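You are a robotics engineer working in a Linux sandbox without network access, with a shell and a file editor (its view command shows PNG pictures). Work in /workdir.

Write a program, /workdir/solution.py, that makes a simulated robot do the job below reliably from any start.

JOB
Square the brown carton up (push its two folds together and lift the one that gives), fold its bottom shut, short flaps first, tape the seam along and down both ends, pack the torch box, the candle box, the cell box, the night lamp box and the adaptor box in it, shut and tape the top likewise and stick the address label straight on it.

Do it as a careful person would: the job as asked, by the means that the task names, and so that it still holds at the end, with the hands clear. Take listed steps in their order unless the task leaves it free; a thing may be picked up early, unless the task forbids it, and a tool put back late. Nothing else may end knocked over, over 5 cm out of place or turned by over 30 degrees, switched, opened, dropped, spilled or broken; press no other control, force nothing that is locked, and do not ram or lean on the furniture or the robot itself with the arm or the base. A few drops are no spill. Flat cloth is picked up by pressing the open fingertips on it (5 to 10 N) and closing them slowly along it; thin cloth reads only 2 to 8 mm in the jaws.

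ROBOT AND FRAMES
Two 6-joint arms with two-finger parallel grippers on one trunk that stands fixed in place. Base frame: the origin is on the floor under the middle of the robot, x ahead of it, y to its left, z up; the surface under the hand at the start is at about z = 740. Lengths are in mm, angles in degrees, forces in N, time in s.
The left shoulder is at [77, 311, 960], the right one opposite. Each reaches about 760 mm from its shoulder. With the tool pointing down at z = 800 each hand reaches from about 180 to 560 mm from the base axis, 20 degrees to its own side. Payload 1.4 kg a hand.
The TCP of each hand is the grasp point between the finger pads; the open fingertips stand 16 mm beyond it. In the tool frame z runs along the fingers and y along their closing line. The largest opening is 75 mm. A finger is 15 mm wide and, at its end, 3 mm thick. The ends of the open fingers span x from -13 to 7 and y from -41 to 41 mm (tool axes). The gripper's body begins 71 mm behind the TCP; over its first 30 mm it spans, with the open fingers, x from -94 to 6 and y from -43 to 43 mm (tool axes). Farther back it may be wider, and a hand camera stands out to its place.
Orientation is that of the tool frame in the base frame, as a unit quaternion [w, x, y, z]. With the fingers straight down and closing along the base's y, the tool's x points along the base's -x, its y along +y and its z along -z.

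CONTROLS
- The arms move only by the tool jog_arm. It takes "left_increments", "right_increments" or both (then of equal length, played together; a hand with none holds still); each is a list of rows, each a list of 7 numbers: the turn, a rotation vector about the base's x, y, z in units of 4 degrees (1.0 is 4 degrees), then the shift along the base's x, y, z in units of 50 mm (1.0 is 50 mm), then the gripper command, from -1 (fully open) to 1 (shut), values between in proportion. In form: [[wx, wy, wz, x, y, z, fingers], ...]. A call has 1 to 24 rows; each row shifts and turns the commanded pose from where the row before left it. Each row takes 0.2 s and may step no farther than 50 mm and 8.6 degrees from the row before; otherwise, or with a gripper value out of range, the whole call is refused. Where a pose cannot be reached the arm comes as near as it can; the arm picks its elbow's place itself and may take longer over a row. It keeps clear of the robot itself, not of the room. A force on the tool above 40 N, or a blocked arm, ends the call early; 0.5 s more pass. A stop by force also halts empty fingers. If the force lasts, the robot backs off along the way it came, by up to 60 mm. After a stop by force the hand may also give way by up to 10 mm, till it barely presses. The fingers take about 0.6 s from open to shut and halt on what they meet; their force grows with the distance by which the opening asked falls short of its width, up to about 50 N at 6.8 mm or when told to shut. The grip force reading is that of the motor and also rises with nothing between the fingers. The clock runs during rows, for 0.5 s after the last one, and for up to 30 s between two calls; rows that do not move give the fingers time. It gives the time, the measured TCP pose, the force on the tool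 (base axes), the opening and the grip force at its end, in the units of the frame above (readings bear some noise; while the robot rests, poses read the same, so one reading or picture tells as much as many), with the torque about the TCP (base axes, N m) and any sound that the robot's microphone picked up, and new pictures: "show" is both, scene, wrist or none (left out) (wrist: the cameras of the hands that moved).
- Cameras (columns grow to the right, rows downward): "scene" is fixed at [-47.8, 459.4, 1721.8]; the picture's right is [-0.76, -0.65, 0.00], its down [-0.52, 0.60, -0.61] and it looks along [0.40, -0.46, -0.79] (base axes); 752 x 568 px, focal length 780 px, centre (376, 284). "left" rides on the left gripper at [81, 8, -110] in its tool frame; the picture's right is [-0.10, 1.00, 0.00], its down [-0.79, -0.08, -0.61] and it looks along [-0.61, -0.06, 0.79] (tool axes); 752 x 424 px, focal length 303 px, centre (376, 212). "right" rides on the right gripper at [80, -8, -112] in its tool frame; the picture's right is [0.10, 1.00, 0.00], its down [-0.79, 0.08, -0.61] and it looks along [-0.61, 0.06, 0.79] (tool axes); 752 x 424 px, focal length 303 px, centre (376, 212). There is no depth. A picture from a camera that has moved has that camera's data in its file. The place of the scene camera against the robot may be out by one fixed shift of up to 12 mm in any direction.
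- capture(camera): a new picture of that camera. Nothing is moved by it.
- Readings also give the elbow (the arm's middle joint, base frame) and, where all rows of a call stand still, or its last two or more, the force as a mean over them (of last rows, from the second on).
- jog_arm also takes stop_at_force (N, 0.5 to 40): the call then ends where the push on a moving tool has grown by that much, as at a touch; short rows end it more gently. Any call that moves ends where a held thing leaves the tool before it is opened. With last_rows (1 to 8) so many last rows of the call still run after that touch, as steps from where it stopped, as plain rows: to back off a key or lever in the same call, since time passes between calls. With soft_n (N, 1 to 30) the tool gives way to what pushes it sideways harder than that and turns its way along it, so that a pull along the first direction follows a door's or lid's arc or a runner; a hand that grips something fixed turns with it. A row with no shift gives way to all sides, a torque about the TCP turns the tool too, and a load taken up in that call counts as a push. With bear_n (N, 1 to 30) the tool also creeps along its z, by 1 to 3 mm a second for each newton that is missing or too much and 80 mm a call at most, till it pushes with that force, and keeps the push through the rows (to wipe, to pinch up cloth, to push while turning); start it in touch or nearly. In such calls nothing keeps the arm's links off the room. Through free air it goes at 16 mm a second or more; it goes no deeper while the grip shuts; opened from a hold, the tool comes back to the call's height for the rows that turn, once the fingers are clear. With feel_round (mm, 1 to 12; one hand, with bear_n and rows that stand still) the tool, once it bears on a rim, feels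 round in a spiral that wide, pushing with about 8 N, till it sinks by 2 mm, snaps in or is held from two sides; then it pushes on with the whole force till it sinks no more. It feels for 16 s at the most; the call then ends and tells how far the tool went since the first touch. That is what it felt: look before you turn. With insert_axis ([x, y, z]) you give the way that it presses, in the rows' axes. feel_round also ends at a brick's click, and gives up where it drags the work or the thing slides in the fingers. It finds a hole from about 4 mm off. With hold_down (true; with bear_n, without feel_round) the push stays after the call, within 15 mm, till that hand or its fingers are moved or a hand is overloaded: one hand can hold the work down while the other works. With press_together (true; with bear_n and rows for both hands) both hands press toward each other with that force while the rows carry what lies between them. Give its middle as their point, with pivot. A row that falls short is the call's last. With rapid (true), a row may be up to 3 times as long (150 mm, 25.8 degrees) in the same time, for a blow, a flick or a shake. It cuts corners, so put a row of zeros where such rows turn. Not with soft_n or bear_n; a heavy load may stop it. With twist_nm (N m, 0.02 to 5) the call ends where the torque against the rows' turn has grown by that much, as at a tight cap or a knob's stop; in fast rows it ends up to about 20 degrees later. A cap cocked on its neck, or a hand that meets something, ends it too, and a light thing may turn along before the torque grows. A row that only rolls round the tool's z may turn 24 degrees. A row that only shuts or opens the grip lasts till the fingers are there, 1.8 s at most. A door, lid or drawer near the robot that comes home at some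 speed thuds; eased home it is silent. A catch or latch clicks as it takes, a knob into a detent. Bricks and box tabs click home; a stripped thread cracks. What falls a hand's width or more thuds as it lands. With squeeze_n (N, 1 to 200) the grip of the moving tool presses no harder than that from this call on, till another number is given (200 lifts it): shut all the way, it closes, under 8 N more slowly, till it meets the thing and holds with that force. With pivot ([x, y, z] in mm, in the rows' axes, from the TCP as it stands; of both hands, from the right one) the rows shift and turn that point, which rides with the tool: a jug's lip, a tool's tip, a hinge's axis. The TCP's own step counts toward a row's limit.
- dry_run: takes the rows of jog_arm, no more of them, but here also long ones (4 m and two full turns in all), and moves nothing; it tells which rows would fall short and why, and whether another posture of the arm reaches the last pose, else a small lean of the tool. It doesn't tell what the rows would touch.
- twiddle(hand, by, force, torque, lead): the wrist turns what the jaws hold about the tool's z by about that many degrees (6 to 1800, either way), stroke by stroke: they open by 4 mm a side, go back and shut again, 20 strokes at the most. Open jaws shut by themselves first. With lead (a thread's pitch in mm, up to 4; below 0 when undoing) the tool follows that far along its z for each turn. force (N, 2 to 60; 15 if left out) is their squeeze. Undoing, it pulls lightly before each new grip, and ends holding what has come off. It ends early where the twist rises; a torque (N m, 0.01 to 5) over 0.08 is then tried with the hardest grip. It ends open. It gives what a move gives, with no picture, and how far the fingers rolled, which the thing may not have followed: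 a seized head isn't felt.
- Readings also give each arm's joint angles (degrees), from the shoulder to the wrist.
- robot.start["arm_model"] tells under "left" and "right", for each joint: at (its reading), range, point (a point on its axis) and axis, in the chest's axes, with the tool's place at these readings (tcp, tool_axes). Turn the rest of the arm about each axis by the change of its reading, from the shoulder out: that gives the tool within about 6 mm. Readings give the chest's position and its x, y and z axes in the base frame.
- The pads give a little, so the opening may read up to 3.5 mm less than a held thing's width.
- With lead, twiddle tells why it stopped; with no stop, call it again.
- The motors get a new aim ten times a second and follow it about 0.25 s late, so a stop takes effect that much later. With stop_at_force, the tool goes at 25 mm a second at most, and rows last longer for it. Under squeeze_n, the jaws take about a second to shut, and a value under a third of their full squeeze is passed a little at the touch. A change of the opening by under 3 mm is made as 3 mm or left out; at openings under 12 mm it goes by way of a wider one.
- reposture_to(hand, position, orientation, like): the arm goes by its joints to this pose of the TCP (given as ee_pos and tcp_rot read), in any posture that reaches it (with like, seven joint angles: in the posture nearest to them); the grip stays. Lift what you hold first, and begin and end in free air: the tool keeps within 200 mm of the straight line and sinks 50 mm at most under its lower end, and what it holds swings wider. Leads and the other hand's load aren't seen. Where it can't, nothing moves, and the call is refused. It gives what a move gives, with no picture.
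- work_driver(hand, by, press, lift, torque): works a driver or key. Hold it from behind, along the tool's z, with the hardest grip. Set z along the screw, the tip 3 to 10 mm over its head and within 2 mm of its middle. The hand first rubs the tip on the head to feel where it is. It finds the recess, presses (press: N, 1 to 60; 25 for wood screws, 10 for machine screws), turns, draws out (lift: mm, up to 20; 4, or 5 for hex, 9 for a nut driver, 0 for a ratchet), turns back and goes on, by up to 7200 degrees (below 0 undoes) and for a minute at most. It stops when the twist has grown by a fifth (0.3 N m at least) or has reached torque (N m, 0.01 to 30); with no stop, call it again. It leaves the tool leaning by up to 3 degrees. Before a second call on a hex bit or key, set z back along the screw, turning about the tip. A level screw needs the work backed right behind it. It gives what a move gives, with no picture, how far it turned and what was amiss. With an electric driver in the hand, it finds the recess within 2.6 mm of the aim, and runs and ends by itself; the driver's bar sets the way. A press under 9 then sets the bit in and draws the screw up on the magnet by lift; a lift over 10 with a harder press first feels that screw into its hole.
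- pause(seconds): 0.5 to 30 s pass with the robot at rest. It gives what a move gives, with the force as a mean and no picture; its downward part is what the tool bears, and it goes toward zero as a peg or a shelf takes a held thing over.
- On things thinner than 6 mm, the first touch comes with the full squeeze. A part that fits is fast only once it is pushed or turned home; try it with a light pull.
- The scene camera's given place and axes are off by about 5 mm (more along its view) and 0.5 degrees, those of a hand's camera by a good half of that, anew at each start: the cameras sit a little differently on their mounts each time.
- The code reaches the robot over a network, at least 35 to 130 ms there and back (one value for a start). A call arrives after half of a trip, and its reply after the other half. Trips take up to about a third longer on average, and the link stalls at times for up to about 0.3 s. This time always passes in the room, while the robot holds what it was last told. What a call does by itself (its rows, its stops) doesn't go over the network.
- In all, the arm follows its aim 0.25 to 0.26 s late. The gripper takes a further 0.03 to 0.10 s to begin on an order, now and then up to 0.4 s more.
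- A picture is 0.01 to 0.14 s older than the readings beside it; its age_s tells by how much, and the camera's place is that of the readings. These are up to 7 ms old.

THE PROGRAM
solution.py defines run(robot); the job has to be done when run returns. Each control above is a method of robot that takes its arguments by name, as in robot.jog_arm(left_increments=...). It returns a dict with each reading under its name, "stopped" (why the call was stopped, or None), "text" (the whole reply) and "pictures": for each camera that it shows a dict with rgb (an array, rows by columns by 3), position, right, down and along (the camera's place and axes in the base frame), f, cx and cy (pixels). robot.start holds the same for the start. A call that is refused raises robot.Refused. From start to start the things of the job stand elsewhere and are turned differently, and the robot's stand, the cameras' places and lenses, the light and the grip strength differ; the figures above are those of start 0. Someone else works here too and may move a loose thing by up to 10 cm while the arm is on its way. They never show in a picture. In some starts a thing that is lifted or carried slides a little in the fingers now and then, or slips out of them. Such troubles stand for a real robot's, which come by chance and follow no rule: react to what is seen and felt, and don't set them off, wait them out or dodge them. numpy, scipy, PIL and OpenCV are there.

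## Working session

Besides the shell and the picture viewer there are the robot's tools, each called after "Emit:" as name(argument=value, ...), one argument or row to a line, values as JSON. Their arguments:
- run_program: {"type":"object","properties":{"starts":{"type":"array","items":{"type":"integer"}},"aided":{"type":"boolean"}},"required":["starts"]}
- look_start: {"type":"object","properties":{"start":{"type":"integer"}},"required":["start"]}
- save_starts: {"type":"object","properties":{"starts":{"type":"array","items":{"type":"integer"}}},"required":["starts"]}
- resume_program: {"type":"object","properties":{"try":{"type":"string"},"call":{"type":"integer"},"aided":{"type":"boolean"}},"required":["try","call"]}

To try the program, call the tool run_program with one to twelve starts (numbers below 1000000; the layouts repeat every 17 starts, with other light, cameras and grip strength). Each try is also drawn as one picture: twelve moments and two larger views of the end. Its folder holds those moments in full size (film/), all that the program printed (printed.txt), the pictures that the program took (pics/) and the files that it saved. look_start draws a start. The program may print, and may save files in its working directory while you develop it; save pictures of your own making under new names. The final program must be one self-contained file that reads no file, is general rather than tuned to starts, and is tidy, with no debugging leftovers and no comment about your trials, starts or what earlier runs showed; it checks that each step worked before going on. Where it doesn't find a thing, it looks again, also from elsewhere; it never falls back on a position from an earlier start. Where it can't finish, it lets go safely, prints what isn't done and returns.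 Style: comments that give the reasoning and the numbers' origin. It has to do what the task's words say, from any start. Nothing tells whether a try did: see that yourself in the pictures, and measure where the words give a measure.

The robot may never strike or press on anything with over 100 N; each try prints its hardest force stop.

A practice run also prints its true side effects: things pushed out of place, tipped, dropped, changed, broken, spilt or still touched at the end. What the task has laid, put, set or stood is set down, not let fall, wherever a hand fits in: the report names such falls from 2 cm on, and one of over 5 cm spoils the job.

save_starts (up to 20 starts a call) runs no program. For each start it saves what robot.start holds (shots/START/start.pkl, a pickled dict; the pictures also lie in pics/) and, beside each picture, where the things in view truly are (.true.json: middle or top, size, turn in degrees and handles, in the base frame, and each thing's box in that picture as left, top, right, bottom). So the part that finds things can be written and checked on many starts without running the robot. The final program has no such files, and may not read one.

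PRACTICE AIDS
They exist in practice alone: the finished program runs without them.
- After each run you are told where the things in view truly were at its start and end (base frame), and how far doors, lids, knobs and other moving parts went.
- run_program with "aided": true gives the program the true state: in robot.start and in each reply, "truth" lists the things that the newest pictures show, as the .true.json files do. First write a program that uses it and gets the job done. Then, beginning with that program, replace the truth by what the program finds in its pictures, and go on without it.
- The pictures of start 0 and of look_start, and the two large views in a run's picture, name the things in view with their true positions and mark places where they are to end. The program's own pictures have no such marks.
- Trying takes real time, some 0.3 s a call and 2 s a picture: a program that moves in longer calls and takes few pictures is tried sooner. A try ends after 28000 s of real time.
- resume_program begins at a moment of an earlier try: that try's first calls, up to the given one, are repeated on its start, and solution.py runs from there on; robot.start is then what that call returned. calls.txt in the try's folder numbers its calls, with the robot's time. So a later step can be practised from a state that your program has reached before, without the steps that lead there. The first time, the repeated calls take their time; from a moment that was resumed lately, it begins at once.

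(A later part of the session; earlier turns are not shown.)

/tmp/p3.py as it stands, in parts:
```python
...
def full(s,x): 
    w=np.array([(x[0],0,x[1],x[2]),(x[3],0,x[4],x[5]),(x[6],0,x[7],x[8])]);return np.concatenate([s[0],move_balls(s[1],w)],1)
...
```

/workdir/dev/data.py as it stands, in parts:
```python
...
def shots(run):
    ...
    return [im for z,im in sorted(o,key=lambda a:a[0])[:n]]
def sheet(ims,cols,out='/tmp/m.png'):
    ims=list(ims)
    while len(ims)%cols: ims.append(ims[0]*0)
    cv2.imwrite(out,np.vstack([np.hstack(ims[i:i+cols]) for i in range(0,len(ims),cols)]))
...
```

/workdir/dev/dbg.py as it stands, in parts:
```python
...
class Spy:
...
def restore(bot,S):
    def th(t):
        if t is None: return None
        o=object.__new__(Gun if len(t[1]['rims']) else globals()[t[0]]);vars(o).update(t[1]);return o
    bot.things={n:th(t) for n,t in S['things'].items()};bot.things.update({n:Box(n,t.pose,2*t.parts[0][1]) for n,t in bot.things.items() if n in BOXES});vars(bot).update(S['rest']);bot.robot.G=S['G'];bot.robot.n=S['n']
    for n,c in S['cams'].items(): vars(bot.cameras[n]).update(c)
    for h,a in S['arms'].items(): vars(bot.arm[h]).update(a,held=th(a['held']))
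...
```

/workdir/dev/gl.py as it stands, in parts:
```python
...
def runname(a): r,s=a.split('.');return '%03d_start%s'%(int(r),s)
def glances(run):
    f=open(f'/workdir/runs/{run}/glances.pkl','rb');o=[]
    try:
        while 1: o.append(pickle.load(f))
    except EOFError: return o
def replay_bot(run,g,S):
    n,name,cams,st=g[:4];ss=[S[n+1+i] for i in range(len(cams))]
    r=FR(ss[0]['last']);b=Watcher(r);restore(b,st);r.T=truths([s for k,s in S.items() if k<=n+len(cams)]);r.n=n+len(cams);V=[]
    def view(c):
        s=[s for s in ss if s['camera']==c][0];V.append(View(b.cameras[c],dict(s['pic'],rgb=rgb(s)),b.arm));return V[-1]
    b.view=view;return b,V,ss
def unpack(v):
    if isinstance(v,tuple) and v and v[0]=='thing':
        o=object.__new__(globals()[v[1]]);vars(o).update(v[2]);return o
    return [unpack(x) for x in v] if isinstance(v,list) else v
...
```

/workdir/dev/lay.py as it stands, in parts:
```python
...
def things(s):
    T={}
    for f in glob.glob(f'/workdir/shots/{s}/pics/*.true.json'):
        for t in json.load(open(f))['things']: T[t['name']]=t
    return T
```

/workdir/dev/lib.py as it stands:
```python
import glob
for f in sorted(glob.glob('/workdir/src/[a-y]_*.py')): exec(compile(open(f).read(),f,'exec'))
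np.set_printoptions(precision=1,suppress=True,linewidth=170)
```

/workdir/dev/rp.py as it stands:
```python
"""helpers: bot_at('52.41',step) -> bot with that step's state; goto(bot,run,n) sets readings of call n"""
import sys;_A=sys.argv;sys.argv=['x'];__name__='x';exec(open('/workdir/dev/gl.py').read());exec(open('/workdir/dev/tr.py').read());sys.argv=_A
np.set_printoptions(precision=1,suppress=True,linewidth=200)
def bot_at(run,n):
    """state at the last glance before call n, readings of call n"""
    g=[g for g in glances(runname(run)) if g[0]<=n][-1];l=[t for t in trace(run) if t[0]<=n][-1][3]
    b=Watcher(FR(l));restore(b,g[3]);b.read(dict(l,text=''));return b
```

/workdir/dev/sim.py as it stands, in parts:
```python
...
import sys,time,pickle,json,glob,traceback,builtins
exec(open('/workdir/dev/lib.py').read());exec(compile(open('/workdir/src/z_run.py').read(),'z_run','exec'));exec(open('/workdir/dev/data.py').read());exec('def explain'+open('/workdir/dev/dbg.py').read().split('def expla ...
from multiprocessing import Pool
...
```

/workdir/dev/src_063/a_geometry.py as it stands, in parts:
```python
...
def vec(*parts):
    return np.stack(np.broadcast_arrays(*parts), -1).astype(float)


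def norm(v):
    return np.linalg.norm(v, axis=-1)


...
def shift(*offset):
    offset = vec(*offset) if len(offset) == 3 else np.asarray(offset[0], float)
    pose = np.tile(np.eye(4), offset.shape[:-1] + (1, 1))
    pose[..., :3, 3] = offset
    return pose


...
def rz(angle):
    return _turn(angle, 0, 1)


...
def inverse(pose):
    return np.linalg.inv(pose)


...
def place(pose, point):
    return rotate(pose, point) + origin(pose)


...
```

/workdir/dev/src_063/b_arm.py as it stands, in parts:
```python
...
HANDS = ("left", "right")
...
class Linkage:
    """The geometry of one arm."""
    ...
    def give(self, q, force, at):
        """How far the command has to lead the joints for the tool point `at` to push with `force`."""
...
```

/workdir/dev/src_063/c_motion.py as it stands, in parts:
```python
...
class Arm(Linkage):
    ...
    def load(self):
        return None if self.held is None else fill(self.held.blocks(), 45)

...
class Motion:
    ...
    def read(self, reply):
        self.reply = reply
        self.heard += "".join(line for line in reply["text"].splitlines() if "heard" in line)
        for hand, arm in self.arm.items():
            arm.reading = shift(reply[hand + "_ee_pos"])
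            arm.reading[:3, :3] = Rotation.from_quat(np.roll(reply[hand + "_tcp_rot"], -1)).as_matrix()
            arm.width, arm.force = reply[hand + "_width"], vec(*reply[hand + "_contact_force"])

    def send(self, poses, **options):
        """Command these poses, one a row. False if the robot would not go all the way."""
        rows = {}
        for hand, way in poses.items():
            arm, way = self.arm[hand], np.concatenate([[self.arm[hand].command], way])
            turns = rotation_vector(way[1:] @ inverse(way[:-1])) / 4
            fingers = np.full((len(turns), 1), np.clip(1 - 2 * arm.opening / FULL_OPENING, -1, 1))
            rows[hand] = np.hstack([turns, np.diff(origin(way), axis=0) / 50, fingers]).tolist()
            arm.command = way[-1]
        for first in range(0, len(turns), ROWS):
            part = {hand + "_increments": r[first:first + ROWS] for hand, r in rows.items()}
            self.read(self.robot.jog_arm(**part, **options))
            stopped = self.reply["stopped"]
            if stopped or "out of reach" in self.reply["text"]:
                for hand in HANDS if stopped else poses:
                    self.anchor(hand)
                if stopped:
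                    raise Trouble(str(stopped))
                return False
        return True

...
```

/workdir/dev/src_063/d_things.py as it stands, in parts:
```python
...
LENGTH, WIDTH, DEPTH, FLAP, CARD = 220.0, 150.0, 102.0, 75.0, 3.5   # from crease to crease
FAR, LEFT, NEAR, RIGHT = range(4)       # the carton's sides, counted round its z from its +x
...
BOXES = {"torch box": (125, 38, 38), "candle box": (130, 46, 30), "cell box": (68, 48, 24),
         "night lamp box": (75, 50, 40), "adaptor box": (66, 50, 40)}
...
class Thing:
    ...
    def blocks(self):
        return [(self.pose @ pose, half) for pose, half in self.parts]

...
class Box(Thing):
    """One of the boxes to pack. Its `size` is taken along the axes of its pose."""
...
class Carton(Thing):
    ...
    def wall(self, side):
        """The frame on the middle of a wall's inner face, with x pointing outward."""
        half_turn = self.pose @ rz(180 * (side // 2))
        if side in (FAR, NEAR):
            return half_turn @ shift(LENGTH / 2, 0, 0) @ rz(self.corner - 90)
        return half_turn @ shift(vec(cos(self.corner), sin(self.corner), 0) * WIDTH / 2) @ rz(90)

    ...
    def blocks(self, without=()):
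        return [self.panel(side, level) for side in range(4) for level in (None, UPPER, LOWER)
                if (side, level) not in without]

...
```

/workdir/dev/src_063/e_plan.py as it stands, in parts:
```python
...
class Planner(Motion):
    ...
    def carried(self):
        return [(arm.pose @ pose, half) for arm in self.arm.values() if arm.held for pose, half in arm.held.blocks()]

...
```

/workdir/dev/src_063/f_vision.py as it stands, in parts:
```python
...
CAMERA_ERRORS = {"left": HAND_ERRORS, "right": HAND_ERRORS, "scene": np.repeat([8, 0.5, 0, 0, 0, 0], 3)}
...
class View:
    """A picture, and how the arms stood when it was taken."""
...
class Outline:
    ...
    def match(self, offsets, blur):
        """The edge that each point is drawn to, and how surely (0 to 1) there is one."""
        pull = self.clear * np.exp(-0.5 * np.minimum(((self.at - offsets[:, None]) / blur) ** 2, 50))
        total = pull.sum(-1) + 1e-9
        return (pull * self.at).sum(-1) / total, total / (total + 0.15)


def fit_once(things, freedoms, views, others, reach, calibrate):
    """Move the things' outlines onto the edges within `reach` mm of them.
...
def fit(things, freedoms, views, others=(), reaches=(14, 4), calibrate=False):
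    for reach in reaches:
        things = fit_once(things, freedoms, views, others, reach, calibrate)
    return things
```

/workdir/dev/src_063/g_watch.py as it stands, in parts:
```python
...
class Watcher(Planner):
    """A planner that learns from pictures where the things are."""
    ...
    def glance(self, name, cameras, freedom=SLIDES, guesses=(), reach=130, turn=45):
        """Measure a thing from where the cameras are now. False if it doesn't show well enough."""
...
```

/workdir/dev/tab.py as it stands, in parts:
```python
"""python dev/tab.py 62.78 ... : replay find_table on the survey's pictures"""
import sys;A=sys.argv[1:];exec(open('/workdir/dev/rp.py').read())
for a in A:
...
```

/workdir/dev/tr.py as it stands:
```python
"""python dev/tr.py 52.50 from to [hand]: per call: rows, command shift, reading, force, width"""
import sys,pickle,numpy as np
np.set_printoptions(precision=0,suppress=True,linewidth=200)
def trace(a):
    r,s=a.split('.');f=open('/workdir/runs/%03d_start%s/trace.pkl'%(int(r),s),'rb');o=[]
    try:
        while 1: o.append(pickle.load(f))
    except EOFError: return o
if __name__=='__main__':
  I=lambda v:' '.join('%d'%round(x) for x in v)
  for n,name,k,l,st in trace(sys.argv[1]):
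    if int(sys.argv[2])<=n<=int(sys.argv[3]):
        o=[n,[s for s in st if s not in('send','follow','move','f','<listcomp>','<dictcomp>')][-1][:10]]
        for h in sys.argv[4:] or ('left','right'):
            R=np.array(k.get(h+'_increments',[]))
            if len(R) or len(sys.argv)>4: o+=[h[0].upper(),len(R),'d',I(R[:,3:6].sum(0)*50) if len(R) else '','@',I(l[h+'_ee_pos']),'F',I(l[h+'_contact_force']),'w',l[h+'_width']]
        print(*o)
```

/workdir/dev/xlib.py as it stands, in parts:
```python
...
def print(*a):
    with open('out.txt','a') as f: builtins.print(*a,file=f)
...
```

```bash
cd /workdir; cat dev/dbg.py; cat dev/data.py | head -40; nproc
```

```text
import pickle, builtins, base64, time, traceback, sys
np.set_printoptions(precision=1, suppress=True, linewidth=200)
def log(*a):
    with open('out.txt','a') as f: builtins.print(*[round(float(x),1) if isinstance(x,(float,np.floating)) else x for x in a],file=f)
def truth(rep): return {t['name']:t for t in rep.get('truth',[])}
def brief(T):
    o=[]
    for n,t in sorted(T.items()):
        if 'carton' not in n or 'leaflet' in n or 'inside' in n: continue
        if 'now' in t: o.append('' if abs(t['now'])<1.5 or 'back wall' in n else ''.join(w[0] for w in n.split()[2:])+f"={t['now']:.0f}")
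        else: o.append(f"{[int(v) for v in t['centre']]} yaw {t.get('yaw')} tilt {t.get('tilt')}")
    return ' '.join(filter(None,o))
class Spy:
    """counts calls, logs unusual reply lines"""
    def __init__(s,r,n=0): s.r=r;s.n=n;s.start=r.start;s.Refused=r.Refused;s.T=truth(r.start);s.t=r.start.get('time',0);s.G=np.eye(4);s.last={k:v for k,v in r.start.items() if k.startswith(('left_','right_'))}
    def __getattr__(s,name):
        def f(**k):
            try: rep=getattr(s.r,name)(**k)
            except s.Refused as e: log('  >> REFUSED',s.n,name,str(e)[:200]);raise
            s.n+=1;s.T.update(truth(rep));s.t=rep.get('time',s.t)
            if name=='capture':
                with open('shots.pkl','ab') as f: pickle.dump(dict(n=s.n,camera=k['camera'],truth=truth(rep),last=s.last,pic={a:b for a,b in rep.get('pictures',{}).get(k['camera'],{}).items() if a!='rgb'}),f)
            else:
                s.last={k:v for k,v in rep.items() if k.startswith(('left_','right_'))}
                with open('trace.pkl','ab') as f: pickle.dump((s.n,name,k,s.last,[fr.name for fr in traceback.extract_stack()[-8:-1]]),f)
                for l in rep['text'].split('\n'):
                    if l and not l.startswith(('left_','right_','chest','time','left joints allow','right joints allow','truth','stops so','heard: rip','heard: snap')): log('  >>',s.n,l[:200])
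            return rep
        return f
def peek(bot,*cams):
    for c in cams or ('scene',): bot.robot.capture(camera=c)
    log('   #%d'%bot.robot.n,brief(bot.robot.T))
def judge(bot,name,thing):
    T=bot.robot.T;G=bot.robot.G;o=['   see #%d %s %.2f'%(bot.robot.n,name,thing.proof)]
    if name=='carton':
        o+=[origin(thing.pose).round(),heading(thing.pose),'c',thing.corner,thing.flaps[0].round()]
        if 'brown carton' in T: o+=['err',min((place(G@thing.wall(s),(CARD/2,0,0))-T['brown carton']['centre'] for s in (LEFT,RIGHT)),key=norm).round(),'|',brief(T)]
    else:
        t=T.get({'gun':'red tape gun','feeder':'address label','label':'address label'}.get(name,name));o+=[origin(thing.pose).round(),heading(thing.pose)]
        if t: o+=['err',(place(G@thing.pose,(93.3,17.5,0) if name=='gun' else (0,0,0))-t['centre']).round(),wrap(heading(G@thing.pose)-t['yaw'],90),'tilt',t.get('tilt')]
    log(*o)
def state(bot):
    th=lambda t:None if t is None else (type(t).__name__,vars(t))
    return dict(things={n:th(t) for n,t in bot.things.items()},cams={n:vars(c) for n,c in bot.cameras.items()},G=bot.robot.G,
        arms={h:dict({k:v for k,v in vars(a).items() if k not in('ideal',)},held=th(a.held)) for h,a in bot.arm.items()},
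        rest={k:v for k,v in vars(bot).items() if k not in('robot','arm','things','cameras','reply')},n=bot.robot.n)
def restore(bot,S):
    def th(t):
        if t is None: return None
        o=object.__new__(Gun if len(t[1]['rims']) else globals()[t[0]]);vars(o).update(t[1]);return o
    bot.things={n:th(t) for n,t in S['things'].items()};bot.things.update({n:Box(n,t.pose,2*t.parts[0][1]) for n,t in bot.things.items() if n in BOXES});vars(bot).update(S['rest']);bot.robot.G=S['G'];bot.robot.n=S['n']
    for n,c in S['cams'].items(): vars(bot.cameras[n]).update(c)
    for h,a in S['arms'].items(): vars(bot.arm[h]).update(a,held=th(a['held']))
def explain(risk,row):
    g=globals();old=g['nearness'];o=[]
    def spy(gap,scale):
        v=old(gap,scale)
        if np.max(v)>.22:
            n=sys._getframe(1).f_code.co_name
            o.append(f"{ {('<genexpr>',2):'finger',('<genexpr>',4):'palm',('<genexpr>',7):'arm',('<genexpr>',5):'load',('risk',3):'joint',('risk',5):'pair',('way_in_risk',6):'rim',('way_in_risk',3):'wall'}.get((n,scale),n+str(scale))}:{np.min(gap):.0f}")
        if sys._getframe(1).f_code.co_name=='risk' and scale==3: o.insert(len(o)-(np.max(v)>.1),'|')
        return v
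    g['nearness']=spy;risk(row[None]);g['nearness']=old;log('     why',*o)
#--
def pack(v): return ('thing',type(v).__name__,vars(v)) if isinstance(v,Thing) else [pack(x) for x in v] if isinstance(v,list) else v
_glance=Watcher.glance
def glance(bot,name,cameras,*a,**k):
    with open('glances.pkl','ab') as f: pickle.dump((bot.robot.n,name,tuple(cameras),state(bot),pack(list(a))),f)
    return _glance(bot,name,cameras,*a,**k)
Watcher.glance=glance
def debug_run(robot,first=0,last=99,S=None,tries=9):
    spy=Spy(robot);t0=time.process_time();end='all done'
    if S:
        a=Motion.anchor;Motion.anchor=lambda *a:None;bot=Watcher(spy);Motion.anchor=a;restore(bot,pickle.loads(base64.b64decode(S)))
    else: bot=Watcher(spy)
    k=-1;name='survey'
    try:
        if not S:
            perform(bot,Watcher.survey,3);t=spy.T.get('brown carton')
            if t:
                c=Carton(np.eye(4),2.);P=shift(*t['centre'][:2],TABLE+CARD)@rz(t['yaw']+90)@np.array([[0,0,-1,0],[-1,0,0,0],[0,1,0,0],[0,0,0,1.]])@shift(-origin(c.wall(RIGHT)))
                spy.G=P@inverse(bot.things['carton'].pose)
            log('gauge',origin(spy.G),heading(spy.G),*[a.offset for a in bot.arm.values()])
            for n,t in bot.things.items(): judge(bot,n,t)
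        for k,(name,step,n) in list(enumerate(STEPS))[first:last]:
            log('== %d %s call %d t=%.0f cpu=%.0f'%(k,name,spy.n,spy.t,time.process_time()-t0));pickle.dump(state(bot),open('state_%d.pkl'%k,'wb'))
            perform(bot,step,min(n,tries))
        pickle.dump(state(bot),open('state_%d.pkl'%(k+1),'wb'));log('== end call %d t=%.0f cpu=%.0f'%(spy.n,spy.t,time.process_time()-t0))
        bot.rest(*HANDS)
    except (Trouble,robot.Refused) as e: end='%d %s: %s'%(k,name,e)
    except Exception: end=traceback.format_exc()[-900:]
    peek(bot);log('END',end)
import pickle,glob,os
def shots(run):
    d=f'/workdir/runs/{run}';o=[];f=open(d+'/shots.pkl','rb')
    try:
        while 1: o.append(pickle.load(f))
    except EOFError: pass
    P=sorted(glob.glob(d+'/pics/*.png'),key=lambda p:int(os.path.basename(p).split('_')[0]))[-len(o):]
    for s,p in zip(o,P):
        assert s['camera'] in os.path.basename(p),(s['n'],p);s['file']=p
    return o
def rgb(s): return cv2.imread(s['file'])[...,::-1]
def truths(S):
    T={}
    for s in S: T.update(s['truth'])
    return T
R40=[f'040_start{i}' for i in (0,1,2,3,4,6,7,8,9,10,11,13)]
import time
log=lambda *a:None
explain=lambda *a:None
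class FR:
    def __init__(s,last): s.start=last
def mkview(s,cams):
    return View(cams[s['camera']],dict(s['pic'],rgb=rgb(s)),Motion(FR(s['last'])).arm)
def flat_at(x,y,yaw):
    c=Carton(np.eye(4),2.);P=shift(x,y,TABLE+CARD)@rz(yaw)@np.array([[0,0,-1,0],[-1,0,0,0],[0,1,0,0],[0,0,0,1.]])
    c.pose=P@shift(-origin(c.wall(RIGHT)));return c
def draw(V,S,out,cols=2,scale=1,crop=None):
    ims=[]
    for v,s in zip(V,S):
        im=cv2.resize(cv2.imread(s['file']),None,fx=scale,fy=scale,interpolation=cv2.INTER_CUBIC);pts=[]
        for l,o in fit_once.lines:
            if l.view is v:
                for p,ok in zip(l.pixels+l.normals*o[:,None],l.match(o,1.2)[1]>.4): cv2.circle(im,np.int32(np.round((p+.5)*scale-.5)).tolist(),1,(0,255,0) if ok else (255,0,255),-1);pts.append(p*scale)
        if crop:
            if not pts: continue
            im=cv2.getRectSubPix(im,crop,tuple(np.mean(pts,0).round()))
        else: im=im[:int(424*scale)] if im.shape[0]<=424*scale+1 else im[int(72*scale):int(72*scale)+int(424*scale)]
        ims.append(im)
    while len(ims)%cols: ims.append(ims[0]*0)
    cv2.imwrite(out,np.vstack([np.hstack(ims[i:i+cols]) for i in range(0,len(ims),cols)]))
2
```

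```bash
cd /workdir; export OMP_NUM_THREADS=1 OPENBLAS_NUM_THREADS=1; cat > dev/play.py <<'EOF'
"""per wrist view: residual errors of the wrist joints, with the things where they truly are -> /tmp/play_RUN.pkl"""
import sys;_R=sys.argv[1:]
exec(open('/workdir/dev/rp.py').read())
JITTER=np.repeat([.8,.02],3)
for h in HANDS: CAMERA_ERRORS[h]=np.r_[np.zeros(12),.15,.15,.15,2.5,2.5,2.5]
class V2(View):
    def pose_with(s,e): return View.pose_with(s,s.base+e)
for a in _R:
    run=runname(a);S={s['n']:s for s in shots(run)};G=glances(run);TR=trace(a);out=[]
    for k,g in enumerate(G[:-1]):
        n,name,cams,st=g[:4]
        try: b,V,ss=replay_bot(run,g,S)
        except Exception as e: continue
        T=b.robot.T;th=[]
        for nm,t in b.things.items():
            if nm in BOXES and nm in T and T[nm]['tilt']<2 and T[nm]['centre'][2]<765:
                th.append(Box(nm,inverse(b.robot.G)@shift(T[nm]['centre'])@rz(T[nm]['yaw'])))
            elif nm=='feeder': th.append(t)
            elif nm=='gun' and 'red tape gun' in T and norm(place(b.robot.G@t.pose,(93.3,17.5,0))-T['red tape gun']['centre'])<4: th.append(t)
        if name=='carton':
            b2=Watcher(b.robot);restore(b2,G[k+1][3]);c=b2.things['carton']
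            if 'brown carton' in T and min(norm(place(b.robot.G@c.wall(s),(CARD/2,0,0))-T['brown carton']['centre']) for s in (LEFT,RIGHT))<4:
                b.view=b.view;ok=b.glance(name,cams,*unpack(g[4]))
                if ok: th.append(b.things['carton'])
        hide=[x for nm,t in b.things.items() if nm in('carton',) and not any(t is u for u in th) for x in t.blocks()]+b.carried()
        for s in ss:
            h=s['camera']
            if h not in HANDS or not th: continue
            cam=copy.copy(b.cameras[h]);V2.base=cam.errors;cam.errors=np.zeros(18)
            v=V2(cam,dict(s['pic'],rgb=rgb(s)),b.arm)
            r=fit(th,[np.zeros(15 if isinstance(t,Carton) else 6) for t in th],[v],hide,(20,8,4),True)
            L=fit_once.lines
            if not L: continue
            hits=np.concatenate([l.match(o,1.2)[1]>.4 for l,o in L]);J=np.hstack([l.slopes[-3:] for l,o in L])[:,hits]
            sd=2.5*np.sqrt(np.diag(inverse(np.eye(3)+J@J.T/4)))
            arm=b.arm[h];last=[t for t in TR if t[0]<=n and h+'_increments' in t[2]][-2:]
            out.append(dict(run=a,n=s['n'],name=name,hand=h,q=arm.q,offset=arm.offset,d=cam.errors[15:],sd=sd,hit=hits.mean(),cnt=len(hits),sense=arm.sense,holds=arm.holds))
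    pickle.dump(out,open('/tmp/play_%s.pkl'%a,'wb'));print(a,len(out))
EOF
(python dev/play.py 64.101 64.87 64.90 64.92 > /tmp/p1.txt 2>&1 &) ; time python dev/play.py 64.86 64.88 64.95 64.96 2>&1 | tail -5; sleep 20; cat /tmp/p1.txt
```

```text
64.86 55
64.88 78
64.95 110
64.96 85
64.101 45
64.87 86
64.90 101
64.92 115
real	1m44.382s
user	1m41.834s
sys	0m0.881s
```

```bash
cd /workdir; export OMP_NUM_THREADS=1 OPENBLAS_NUM_THREADS=1; cat > dev/play2.py <<'EOF'
import glob,pickle
exec(open('/workdir/dev/lib.py').read())
import matplotlib;matplotlib.use('Agg');import matplotlib.pyplot as plt
D=[d for f in sorted(glob.glob('/tmp/play_*.pkl')) for d in pickle.load(open(f,'rb')) if d['hit']>.6 and d['cnt']>25]
fig,ax=plt.subplots(3,2,figsize=(15,12))
for d in D: d['g']=Linkage(d['hand']).give(d['q'],vec(0,0,-6),vec(-35,0,-100))[3:]
for j in range(3):
  for c,h in enumerate(HANDS):
    for r in sorted({d['run'] for d in D}):
        E=[d for d in D if d['run']==r and d['hand']==h and d['sd'][j]<.6]
        ax[j,c].plot([d['g'][j] for d in E],[d['d'][j] for d in E],'.',label=r)
    ax[j,c].set_title('%s J%d'%(h,j+4));ax[j,c].grid()
ax[0,0].legend();plt.tight_layout();plt.savefig('/tmp/m.png',dpi=80)
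EOF
python dev/play2.py
```

```text
Traceback (most recent call last):
  File "/workdir/dev/play2.py", line 3, in <module>
    import matplotlib;matplotlib.use('Agg');import matplotlib.pyplot as plt
    ^^^^^^^^^^^^^^^^^
ModuleNotFoundError: No module named 'matplotlib'
```

```bash
cd /workdir; export OMP_NUM_THREADS=1 OPENBLAS_NUM_THREADS=1; cat > dev/play2.py <<'EOF'
import glob,pickle
exec(open('/workdir/dev/lib.py').read())
D=[d for f in sorted(glob.glob('/tmp/play_*.pkl')) for d in pickle.load(open(f,'rb')) if d['hit']>.6 and d['cnt']>25]
for d in D: d['g']=Linkage(d['hand']).give(d['q'],vec(0,0,-6),vec(-35,0,-100))[3:]
COL=[(255,0,0),(0,0,255),(0,160,0),(0,160,255),(200,0,200),(160,160,0),(0,0,0),(120,120,120)]
rows=[]
for j in range(3):
  row=[]
  for c,h in enumerate(HANDS):
    im=np.full((300,620,3),255,np.uint8);sx=60 if j<2 else 200
    for k in range(-5,6): cv2.line(im,(310+k*sx,0),(310+k*sx,300),(220,)*3 if k else (0,)*3);cv2.line(im,(0,150+k*25),(620,150+k*25),(220,)*3 if k else (0,)*3)
    for r,col in zip(sorted({d['run'] for d in D}),COL):
        for d in D:
            if d['run']==r and d['hand']==h and d['sd'][j]<.6: cv2.circle(im,(int(310+sx*d['g'][j]),int(150-25*d['d'][j])),2,col,-1)
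    cv2.putText(im,'%s J%d (grid 1 deg)'%(h,j+4),(5,15),0,.5,(0,0,0));row.append(im)
  rows.append(np.hstack(row))
cv2.imwrite('/tmp/m.png',np.vstack(rows))
EOF
python dev/play2.py
```

```text
(no output)
```

View /tmp/m.png

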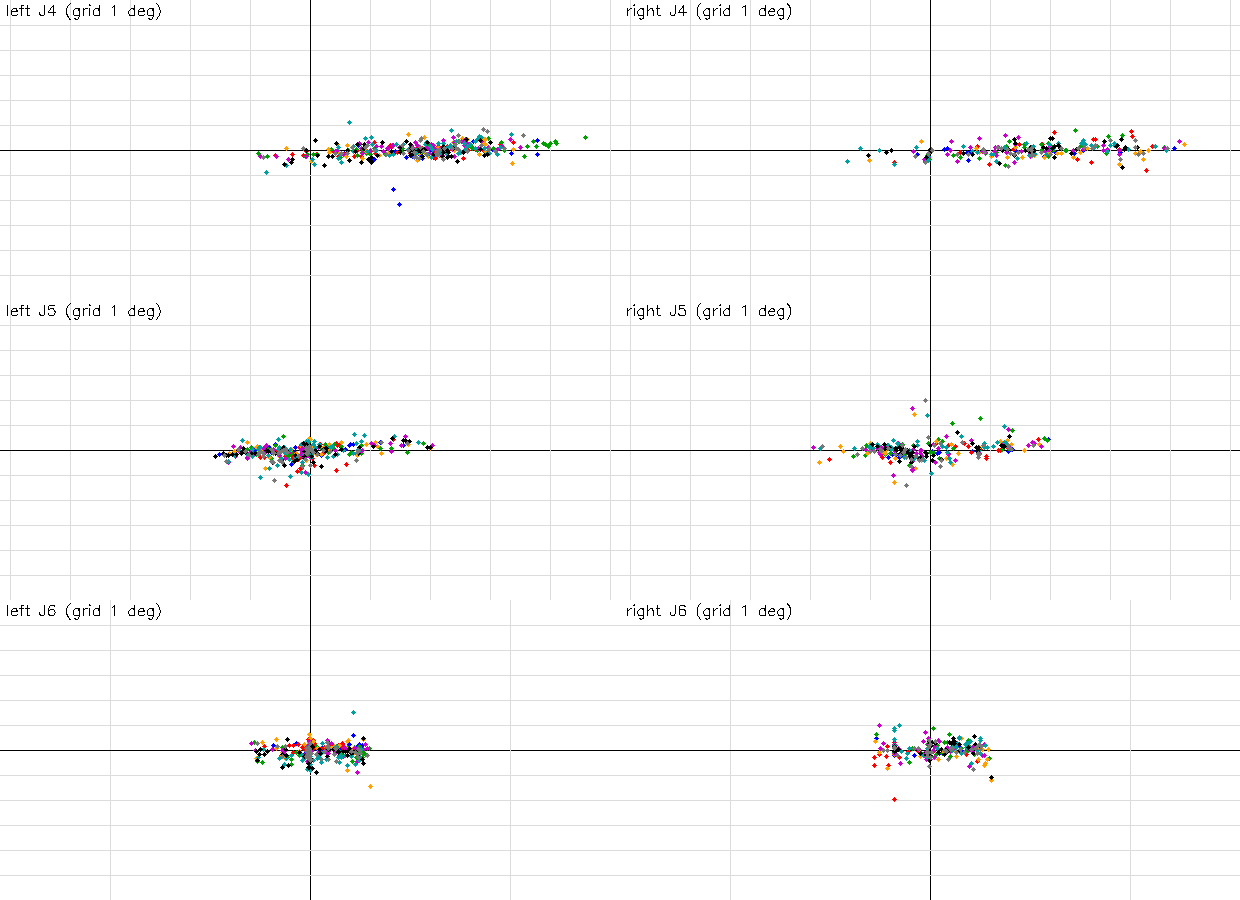

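```bash
cd /workdir; cat src/k_label.py; cat dev/sim.py; cat dev/ed.py; cat src/a_geometry.py | sed -n 1,40p; grep -n "def search" -A28 src/a_geometry.py
```

```text
# ---------------------------------------------------------------------------------------------
# The label. It is pinched by the end that sticks out of the feeder and laid along the seam, its
# drooping far end first. The left hand dabs that end down before the right one lets go.
# ---------------------------------------------------------------------------------------------


def label_grip(row):
    """The hand on the label, 22 mm in from its end. A row is its turn, its pitch and its side."""
    return (shift(22 - LABEL[0] / 2, 0, 0) @ rz(row[..., 0]) @ ry(90 + row[..., 1])
            @ rz(90 + 180 * np.round(row[..., 2])) @ raised(-TIP))


def plan_dabs(bot, label, places, right_tools):
    """How the left hand presses on the label at these places along it, clear of the right one."""
    def dab(row, along, height=0):
        return touching(label @ rx(-row[..., 0]) @ ry(-row[..., 1]) @ rz(row[..., 2]) @ DOWN,
                        place(label, (along, 0, height)), DOWNWARD)

    def risk(rows):
        return 0.02 * ((rows[:, :2] / 30) ** 2).sum(-1) + sum(
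            bot.risk({"left": dab(rows, along)[0], "right": tool}, 0, bot.blocks("carton", "label"),
                     bot.things["carton"].blocks(), margin=5) for along in places for tool in right_tools)

    return partial(dab, choose(risk, (0, -30, -150), (50, 45, 150), "press the label on"))


def take_label(bot, attempt):
    top = levelled(bot.look("carton", HANDS, carton_freedom(3, 2)).pose) @ raised(TOP)
    feeder, others = bot.look("feeder", ["right"]), bot.blocks("feeder")

    def risk(rows):
        total = 0.01 * (rows[:, 0] / 30) ** 2 + 0.03 * ((rows[:, 1] - 15) / 10) ** 2
        for at in (feeder.pose, feeder.pose @ shift(-40, 0, 0), top @ raised(20), top @ shift(-50, 0, 20)):
            total = total + bot.risk({"right": at @ label_grip(rows)}, 20, others + feeder.blocks()[1:], alone=True)
        return total

    grip = bot.label_grip = label_grip(choose(risk, (-60, 0, 0), (60, 35, 1), "take the label"))
    bot.rest("left")
    bot.hover("right", "feeder", lambda thing: thing.pose @ shift(-45, 0, 0) @ grip, 30)
    label = bot.things["feeder"].pose
    bot.settle({"right": label @ shift(-28, 0, 0) @ grip})
    bot.settle({"right": label @ grip})
    bot.fingers("right", 0)
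    bot.move({"right": raised(25) @ label @ grip}, speed=40)
    bot.move({"right": raised(130) @ label @ grip})
    # The label is too thin to be felt in the fingers, but the feeder is dark without it.
    if bot.shows("white", place(label, vec(*np.meshgrid(range(5, 50, 8), range(-24, 25, 8)), 0)), ["right", "scene"]) > 0.45:
        raise Trouble("the label was missed")
    bot.arm["right"].holds = "label"


def lay_label(bot, attempt):
    if "label" in bot.things:
        return
    if attempt:
        bot.look("carton", ["left"], carton_freedom(3, 2))
        bot.rest("left")
    top, grip = levelled(bot.things["carton"].pose) @ raised(TOP), bot.label_grip
    bot.travel("right", top @ shift(15, 0, 95) @ grip, 150)
    bot.confirm_carton()
    bot.settle({"right": top @ shift(15, 0, 75) @ grip})
    drawn_back = top @ shift(-50, 0, 20) @ grip
    dab = plan_dabs(bot, top, [25], [top @ shift(-4, 0, 20) @ grip, drawn_back])
    try:
        bot.move({"right": [top @ shift(*step) @ grip for step in ((8, 0, 50), (0, 0, 30), (-4, 0, 20))]}, speed=40)
        bot.travel("left", dab(25, 35)[0], opening=0)
        for force in (0, 6):
            bot.press("left", dab(25), force)
    finally:    # its far end sticks to the carton by now
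        bot.things["label"], bot.arm["right"].holds = label_at(top @ raised(2)), None
        bot.fingers("right", 16)
        bot.move({"right": drawn_back}, speed=30)
    peek(bot, "left", "right")  # DEBUG
    bot.move({"left": dab(25, 50)[0]}, speed=150)


def press_label(bot, attempt):
    bot.rest(*HANDS)
    dab, places = plan_dabs(bot, bot.things["label"].pose, (-47, 47), [bot.arm["right"].pose]), (47, 0, -25, -47)
    bot.travel("left", dab(places[0], 35)[0], opening=0)
    for last, along in zip(places[:1] + places, places):
        bot.move({"left": [dab(last, 18)[0], dab(along, 18)[0], dab(along)[0]]})
        bot.press("left", dab(along), 6)
    bot.move({"left": dab(places[-1], 50)[0]}, speed=150)
    label, carton = bot.look("label", ["left"]), bot.look("carton", ["left"], carton_freedom(1, 1))
    log("  label at", origin(inverse(carton.pose) @ label.pose), heading(inverse(carton.pose) @ label.pose))  # DEBUG
    if abs(wrap(heading(label.pose) - heading(carton.pose), 180)) > 8:
        raise Trouble("the label sits askew")


"""offline planning check: python dev/sim.py LAYOUT... [--to N] ; perfect robot, vision = expectation. log in /tmp/sim_N.txt"""
import sys,time,pickle,json,glob,traceback,builtins
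exec(open('/workdir/dev/lib.py').read());exec(compile(open('/workdir/src/z_run.py').read(),'z_run','exec'));exec(open('/workdir/dev/data.py').read());exec('def explain'+open('/workdir/dev/dbg.py').read().split('def explain')[1].split('\n#--')[0])
from multiprocessing import Pool
def log(*a): builtins.print(*[round(float(x),1) if isinstance(x,(float,np.floating)) else x for x in a],file=OUT,flush=True)
peek=judge=lambda *a,**k:None
class R:
    class Refused(Exception): pass
    def __init__(s,st): s.start=st;s.s={k:v for k,v in st.items() if k.startswith(('left_','right_'))};s.s.update(text='heard: rip',stopped=None);s.t=0;s.n=0;s.T={};s.pics=0
    def jog_arm(s,**k):
        for h in HANDS:
            for r in k.get(h+'_increments',[]):
                assert norm(np.array(r[3:6]))<=1 and norm(np.array(r[:3]))*4<=8.6
                s.s[h+'_ee_pos']=np.array(s.s[h+'_ee_pos'])+np.array(r[3:6])*50;s.s[h+'_tcp_rot']=np.roll((Rotation.from_rotvec(np.array(r[:3])*4,degrees=True)*Rotation.from_quat(np.roll(s.s[h+'_tcp_rot'],-1))).as_quat(),1);n=len(k[h+'_increments'])
        s.t+=.6+.2*n;s.n+=1;return dict(s.s)
    def reposture_to(s,**k): return dict(s.s)
    def pause(s,seconds): s.t+=seconds;return dict(s.s)
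def pin_ledge(b,bed,row): b.move({"left":pin(bed,row,0,4)[0]});return 0
Arm.lead=lambda s,q,p:0*q
FRICTION*=0
class W(Watcher):
    def view(s,n): s.robot.pics+=1
    def glance(s,n,c,*a,**k): s.robot.pics+=len(c);return True
    def check_hold(s,h,c,n): s.robot.pics+=len(c)
    def read(s,r):
        super().read(r)
        for a in s.arm.values(): a.block=getattr(a,'block',0)*(a.opening<=0);a.width=max(a.opening,a.block)
    def fingers(s,h,o,*a,**k):
        f=sys._getframe(1);s.arm[h].block=0 if o else {'pick_gun':lambda:19,'pick_box':lambda:f.f_locals['box'].size[1]}.get(f.f_code.co_name,lambda:1)()
        return super().fingers(h,o,*a,**k)
    def move(s,poses,*a,**k):
        for h,p in poses.items():
            q,m=s.arm[h].joints(np.reshape(p,(-1,4,4)))
            if m.min()<1: log('!! IK',sys._getframe(1).f_code.co_name,sys._getframe(1).f_lineno,h,q[m.argmin()],m.min())
        return super().move(poses,*a,**k)
def world(i):
    st=pickle.load(open(f'/workdir/shots/{i}/start.pkl','rb'));b=W(R(st))
    for h in HANDS: b.cameras[h].mount=View(b.cameras[h],st['pictures'][h],b.arm).mount
    P={n:t.pose for n,t in pickle.load(open(f'/tmp/040_start{i}.pkl','rb'))[0].items()} if not os.path.exists(f'/workdir/dev/lay/{i}.pkl') else pickle.load(open(f'/workdir/dev/lay/{i}.pkl','rb'))
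    b.things={n:Carton(p,2.) if n=='carton' else Box(n,p) if n in BOXES else Gun(p) if n=='gun' else globals()[n+'_at'](p) for n,p in P.items()};return b
def opt(k,d): return int(sys.argv[sys.argv.index(k)+1]) if k in sys.argv else d
def one(i):
    global OUT;OUT=open(f'/tmp/sim_{i}.txt','w');t0=time.time();k0=opt('--from',0);b=pickle.load(open(f'/tmp/sim_{i}_{k0}.pkl','rb')) if k0 else world(i);end='ok'
    try:
        for k,(n,f,_) in list(enumerate(STEPS))[k0:opt('--to',99)]:
            log('==',k,n,'t=%.0f cpu=%.0f'%(b.robot.t,time.time()-t0));f(b,0);pickle.dump(b,open(f'/tmp/sim_{i}_{k+1}.pkl','wb'))
    except Trouble as e: end=f'{k} {n}: {e}'
    except Exception: end=traceback.format_exc()[-700:]
    L=open(f'/tmp/sim_{i}.txt').read().split('\n');bad=[re.sub(r'\[.*\]','',l).strip()[5:]+' ('+L[j+1].strip()[4:90]+')' if 'plan' in l else l[:90] for j,l in enumerate(L) if '!!' in l or ' risk ' in l and float(l.split()[-1])>opt('--over',8)/10]
    builtins.print(i,end,'sim %.0fs calls %d pics %d cpu %.0fs'%(b.robot.t,b.robot.n,b.robot.pics,time.time()-t0),*['\n     '+x for x in bad],flush=True)
import re
if __name__=='__main__': Pool(2).map(one,[int(a) for a in sys.argv[1].split(',')],1)
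def sub(p,*pairs):
    import glob
    p=(glob.glob('/workdir/src/'+p+'*') or ['/workdir/'+p])[0];s=open(p).read()
    for a,b in zip(pairs[::2],pairs[1::2]):
        if isinstance(a,tuple): i=s.index(a[0]);j=s.index(a[1],i) if a[1] else len(s);s=s[:i]+b+s[j:]
        else:
            assert a in s,(p,a);s=s.replace(a,b)
    open(p,'w').write(s)
import copy
import re
from functools import partial

import cv2
import numpy as np
from scipy import ndimage, optimize
from scipy.spatial.transform import Rotation

# ---------------------------------------------------------------------------------------------
# Geometry. A pose is a 4 x 4 matrix; lengths are in mm and angles in degrees. All functions
# take stacks of their arguments too, so that many candidate moves are judged in one go.
# ---------------------------------------------------------------------------------------------


def vec(*parts):
    return np.stack(np.broadcast_arrays(*parts), -1).astype(float)


def norm(v):
    return np.linalg.norm(v, axis=-1)


def unit(v):
    v = np.asarray(v, float)
    return v / np.maximum(norm(v), 1e-9)[..., None]


def sin(angle):
    return np.sin(np.radians(angle))


def cos(angle):
    return np.cos(np.radians(angle))


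def atan2(y, x):
    return np.degrees(np.arctan2(y, x))


114:def search(merit, low, high, samples=400, rounds=7, rng=np.random.default_rng(0)):
115-    """The row of numbers between low and high with the greatest merit, and that merit.
116-
117-    Rows are drawn at random, anew each time; then the best are crossed, and varied less and less."""
118-    low, high = np.array(low, float), np.array(high, float)
119-    rows = rng.uniform(low, high, (samples, len(low)))
120-    merits = np.concatenate([merit(part) for part in np.array_split(rows, 1 + samples // 300)])
121-    shape = (80, len(low))
122-    for done in np.linspace(0, 1, rounds):
123-        best = np.argsort(-merits)[:int(18 - 15 * done ** 0.5)]
124-        crossed = np.arange(len(low)) < rng.integers(1, 3 * len(low), (shape[0], 1))
125-        new = np.where(crossed, rows[rng.choice(best, shape[0])], rows[rng.choice(best, shape[0])])
126-        varied = rng.random(shape) < 3.5 / len(low)
127-        new = np.clip(new + varied * rng.normal(size=shape) * (high - low) * 0.2 * 0.1 ** done, low, high)
128-        rows, merits = np.vstack([rows[best], new]), np.r_[merits[best], merit(new)]
129-    return rows[np.argmax(merits)], merits.max()
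130-
131-
```

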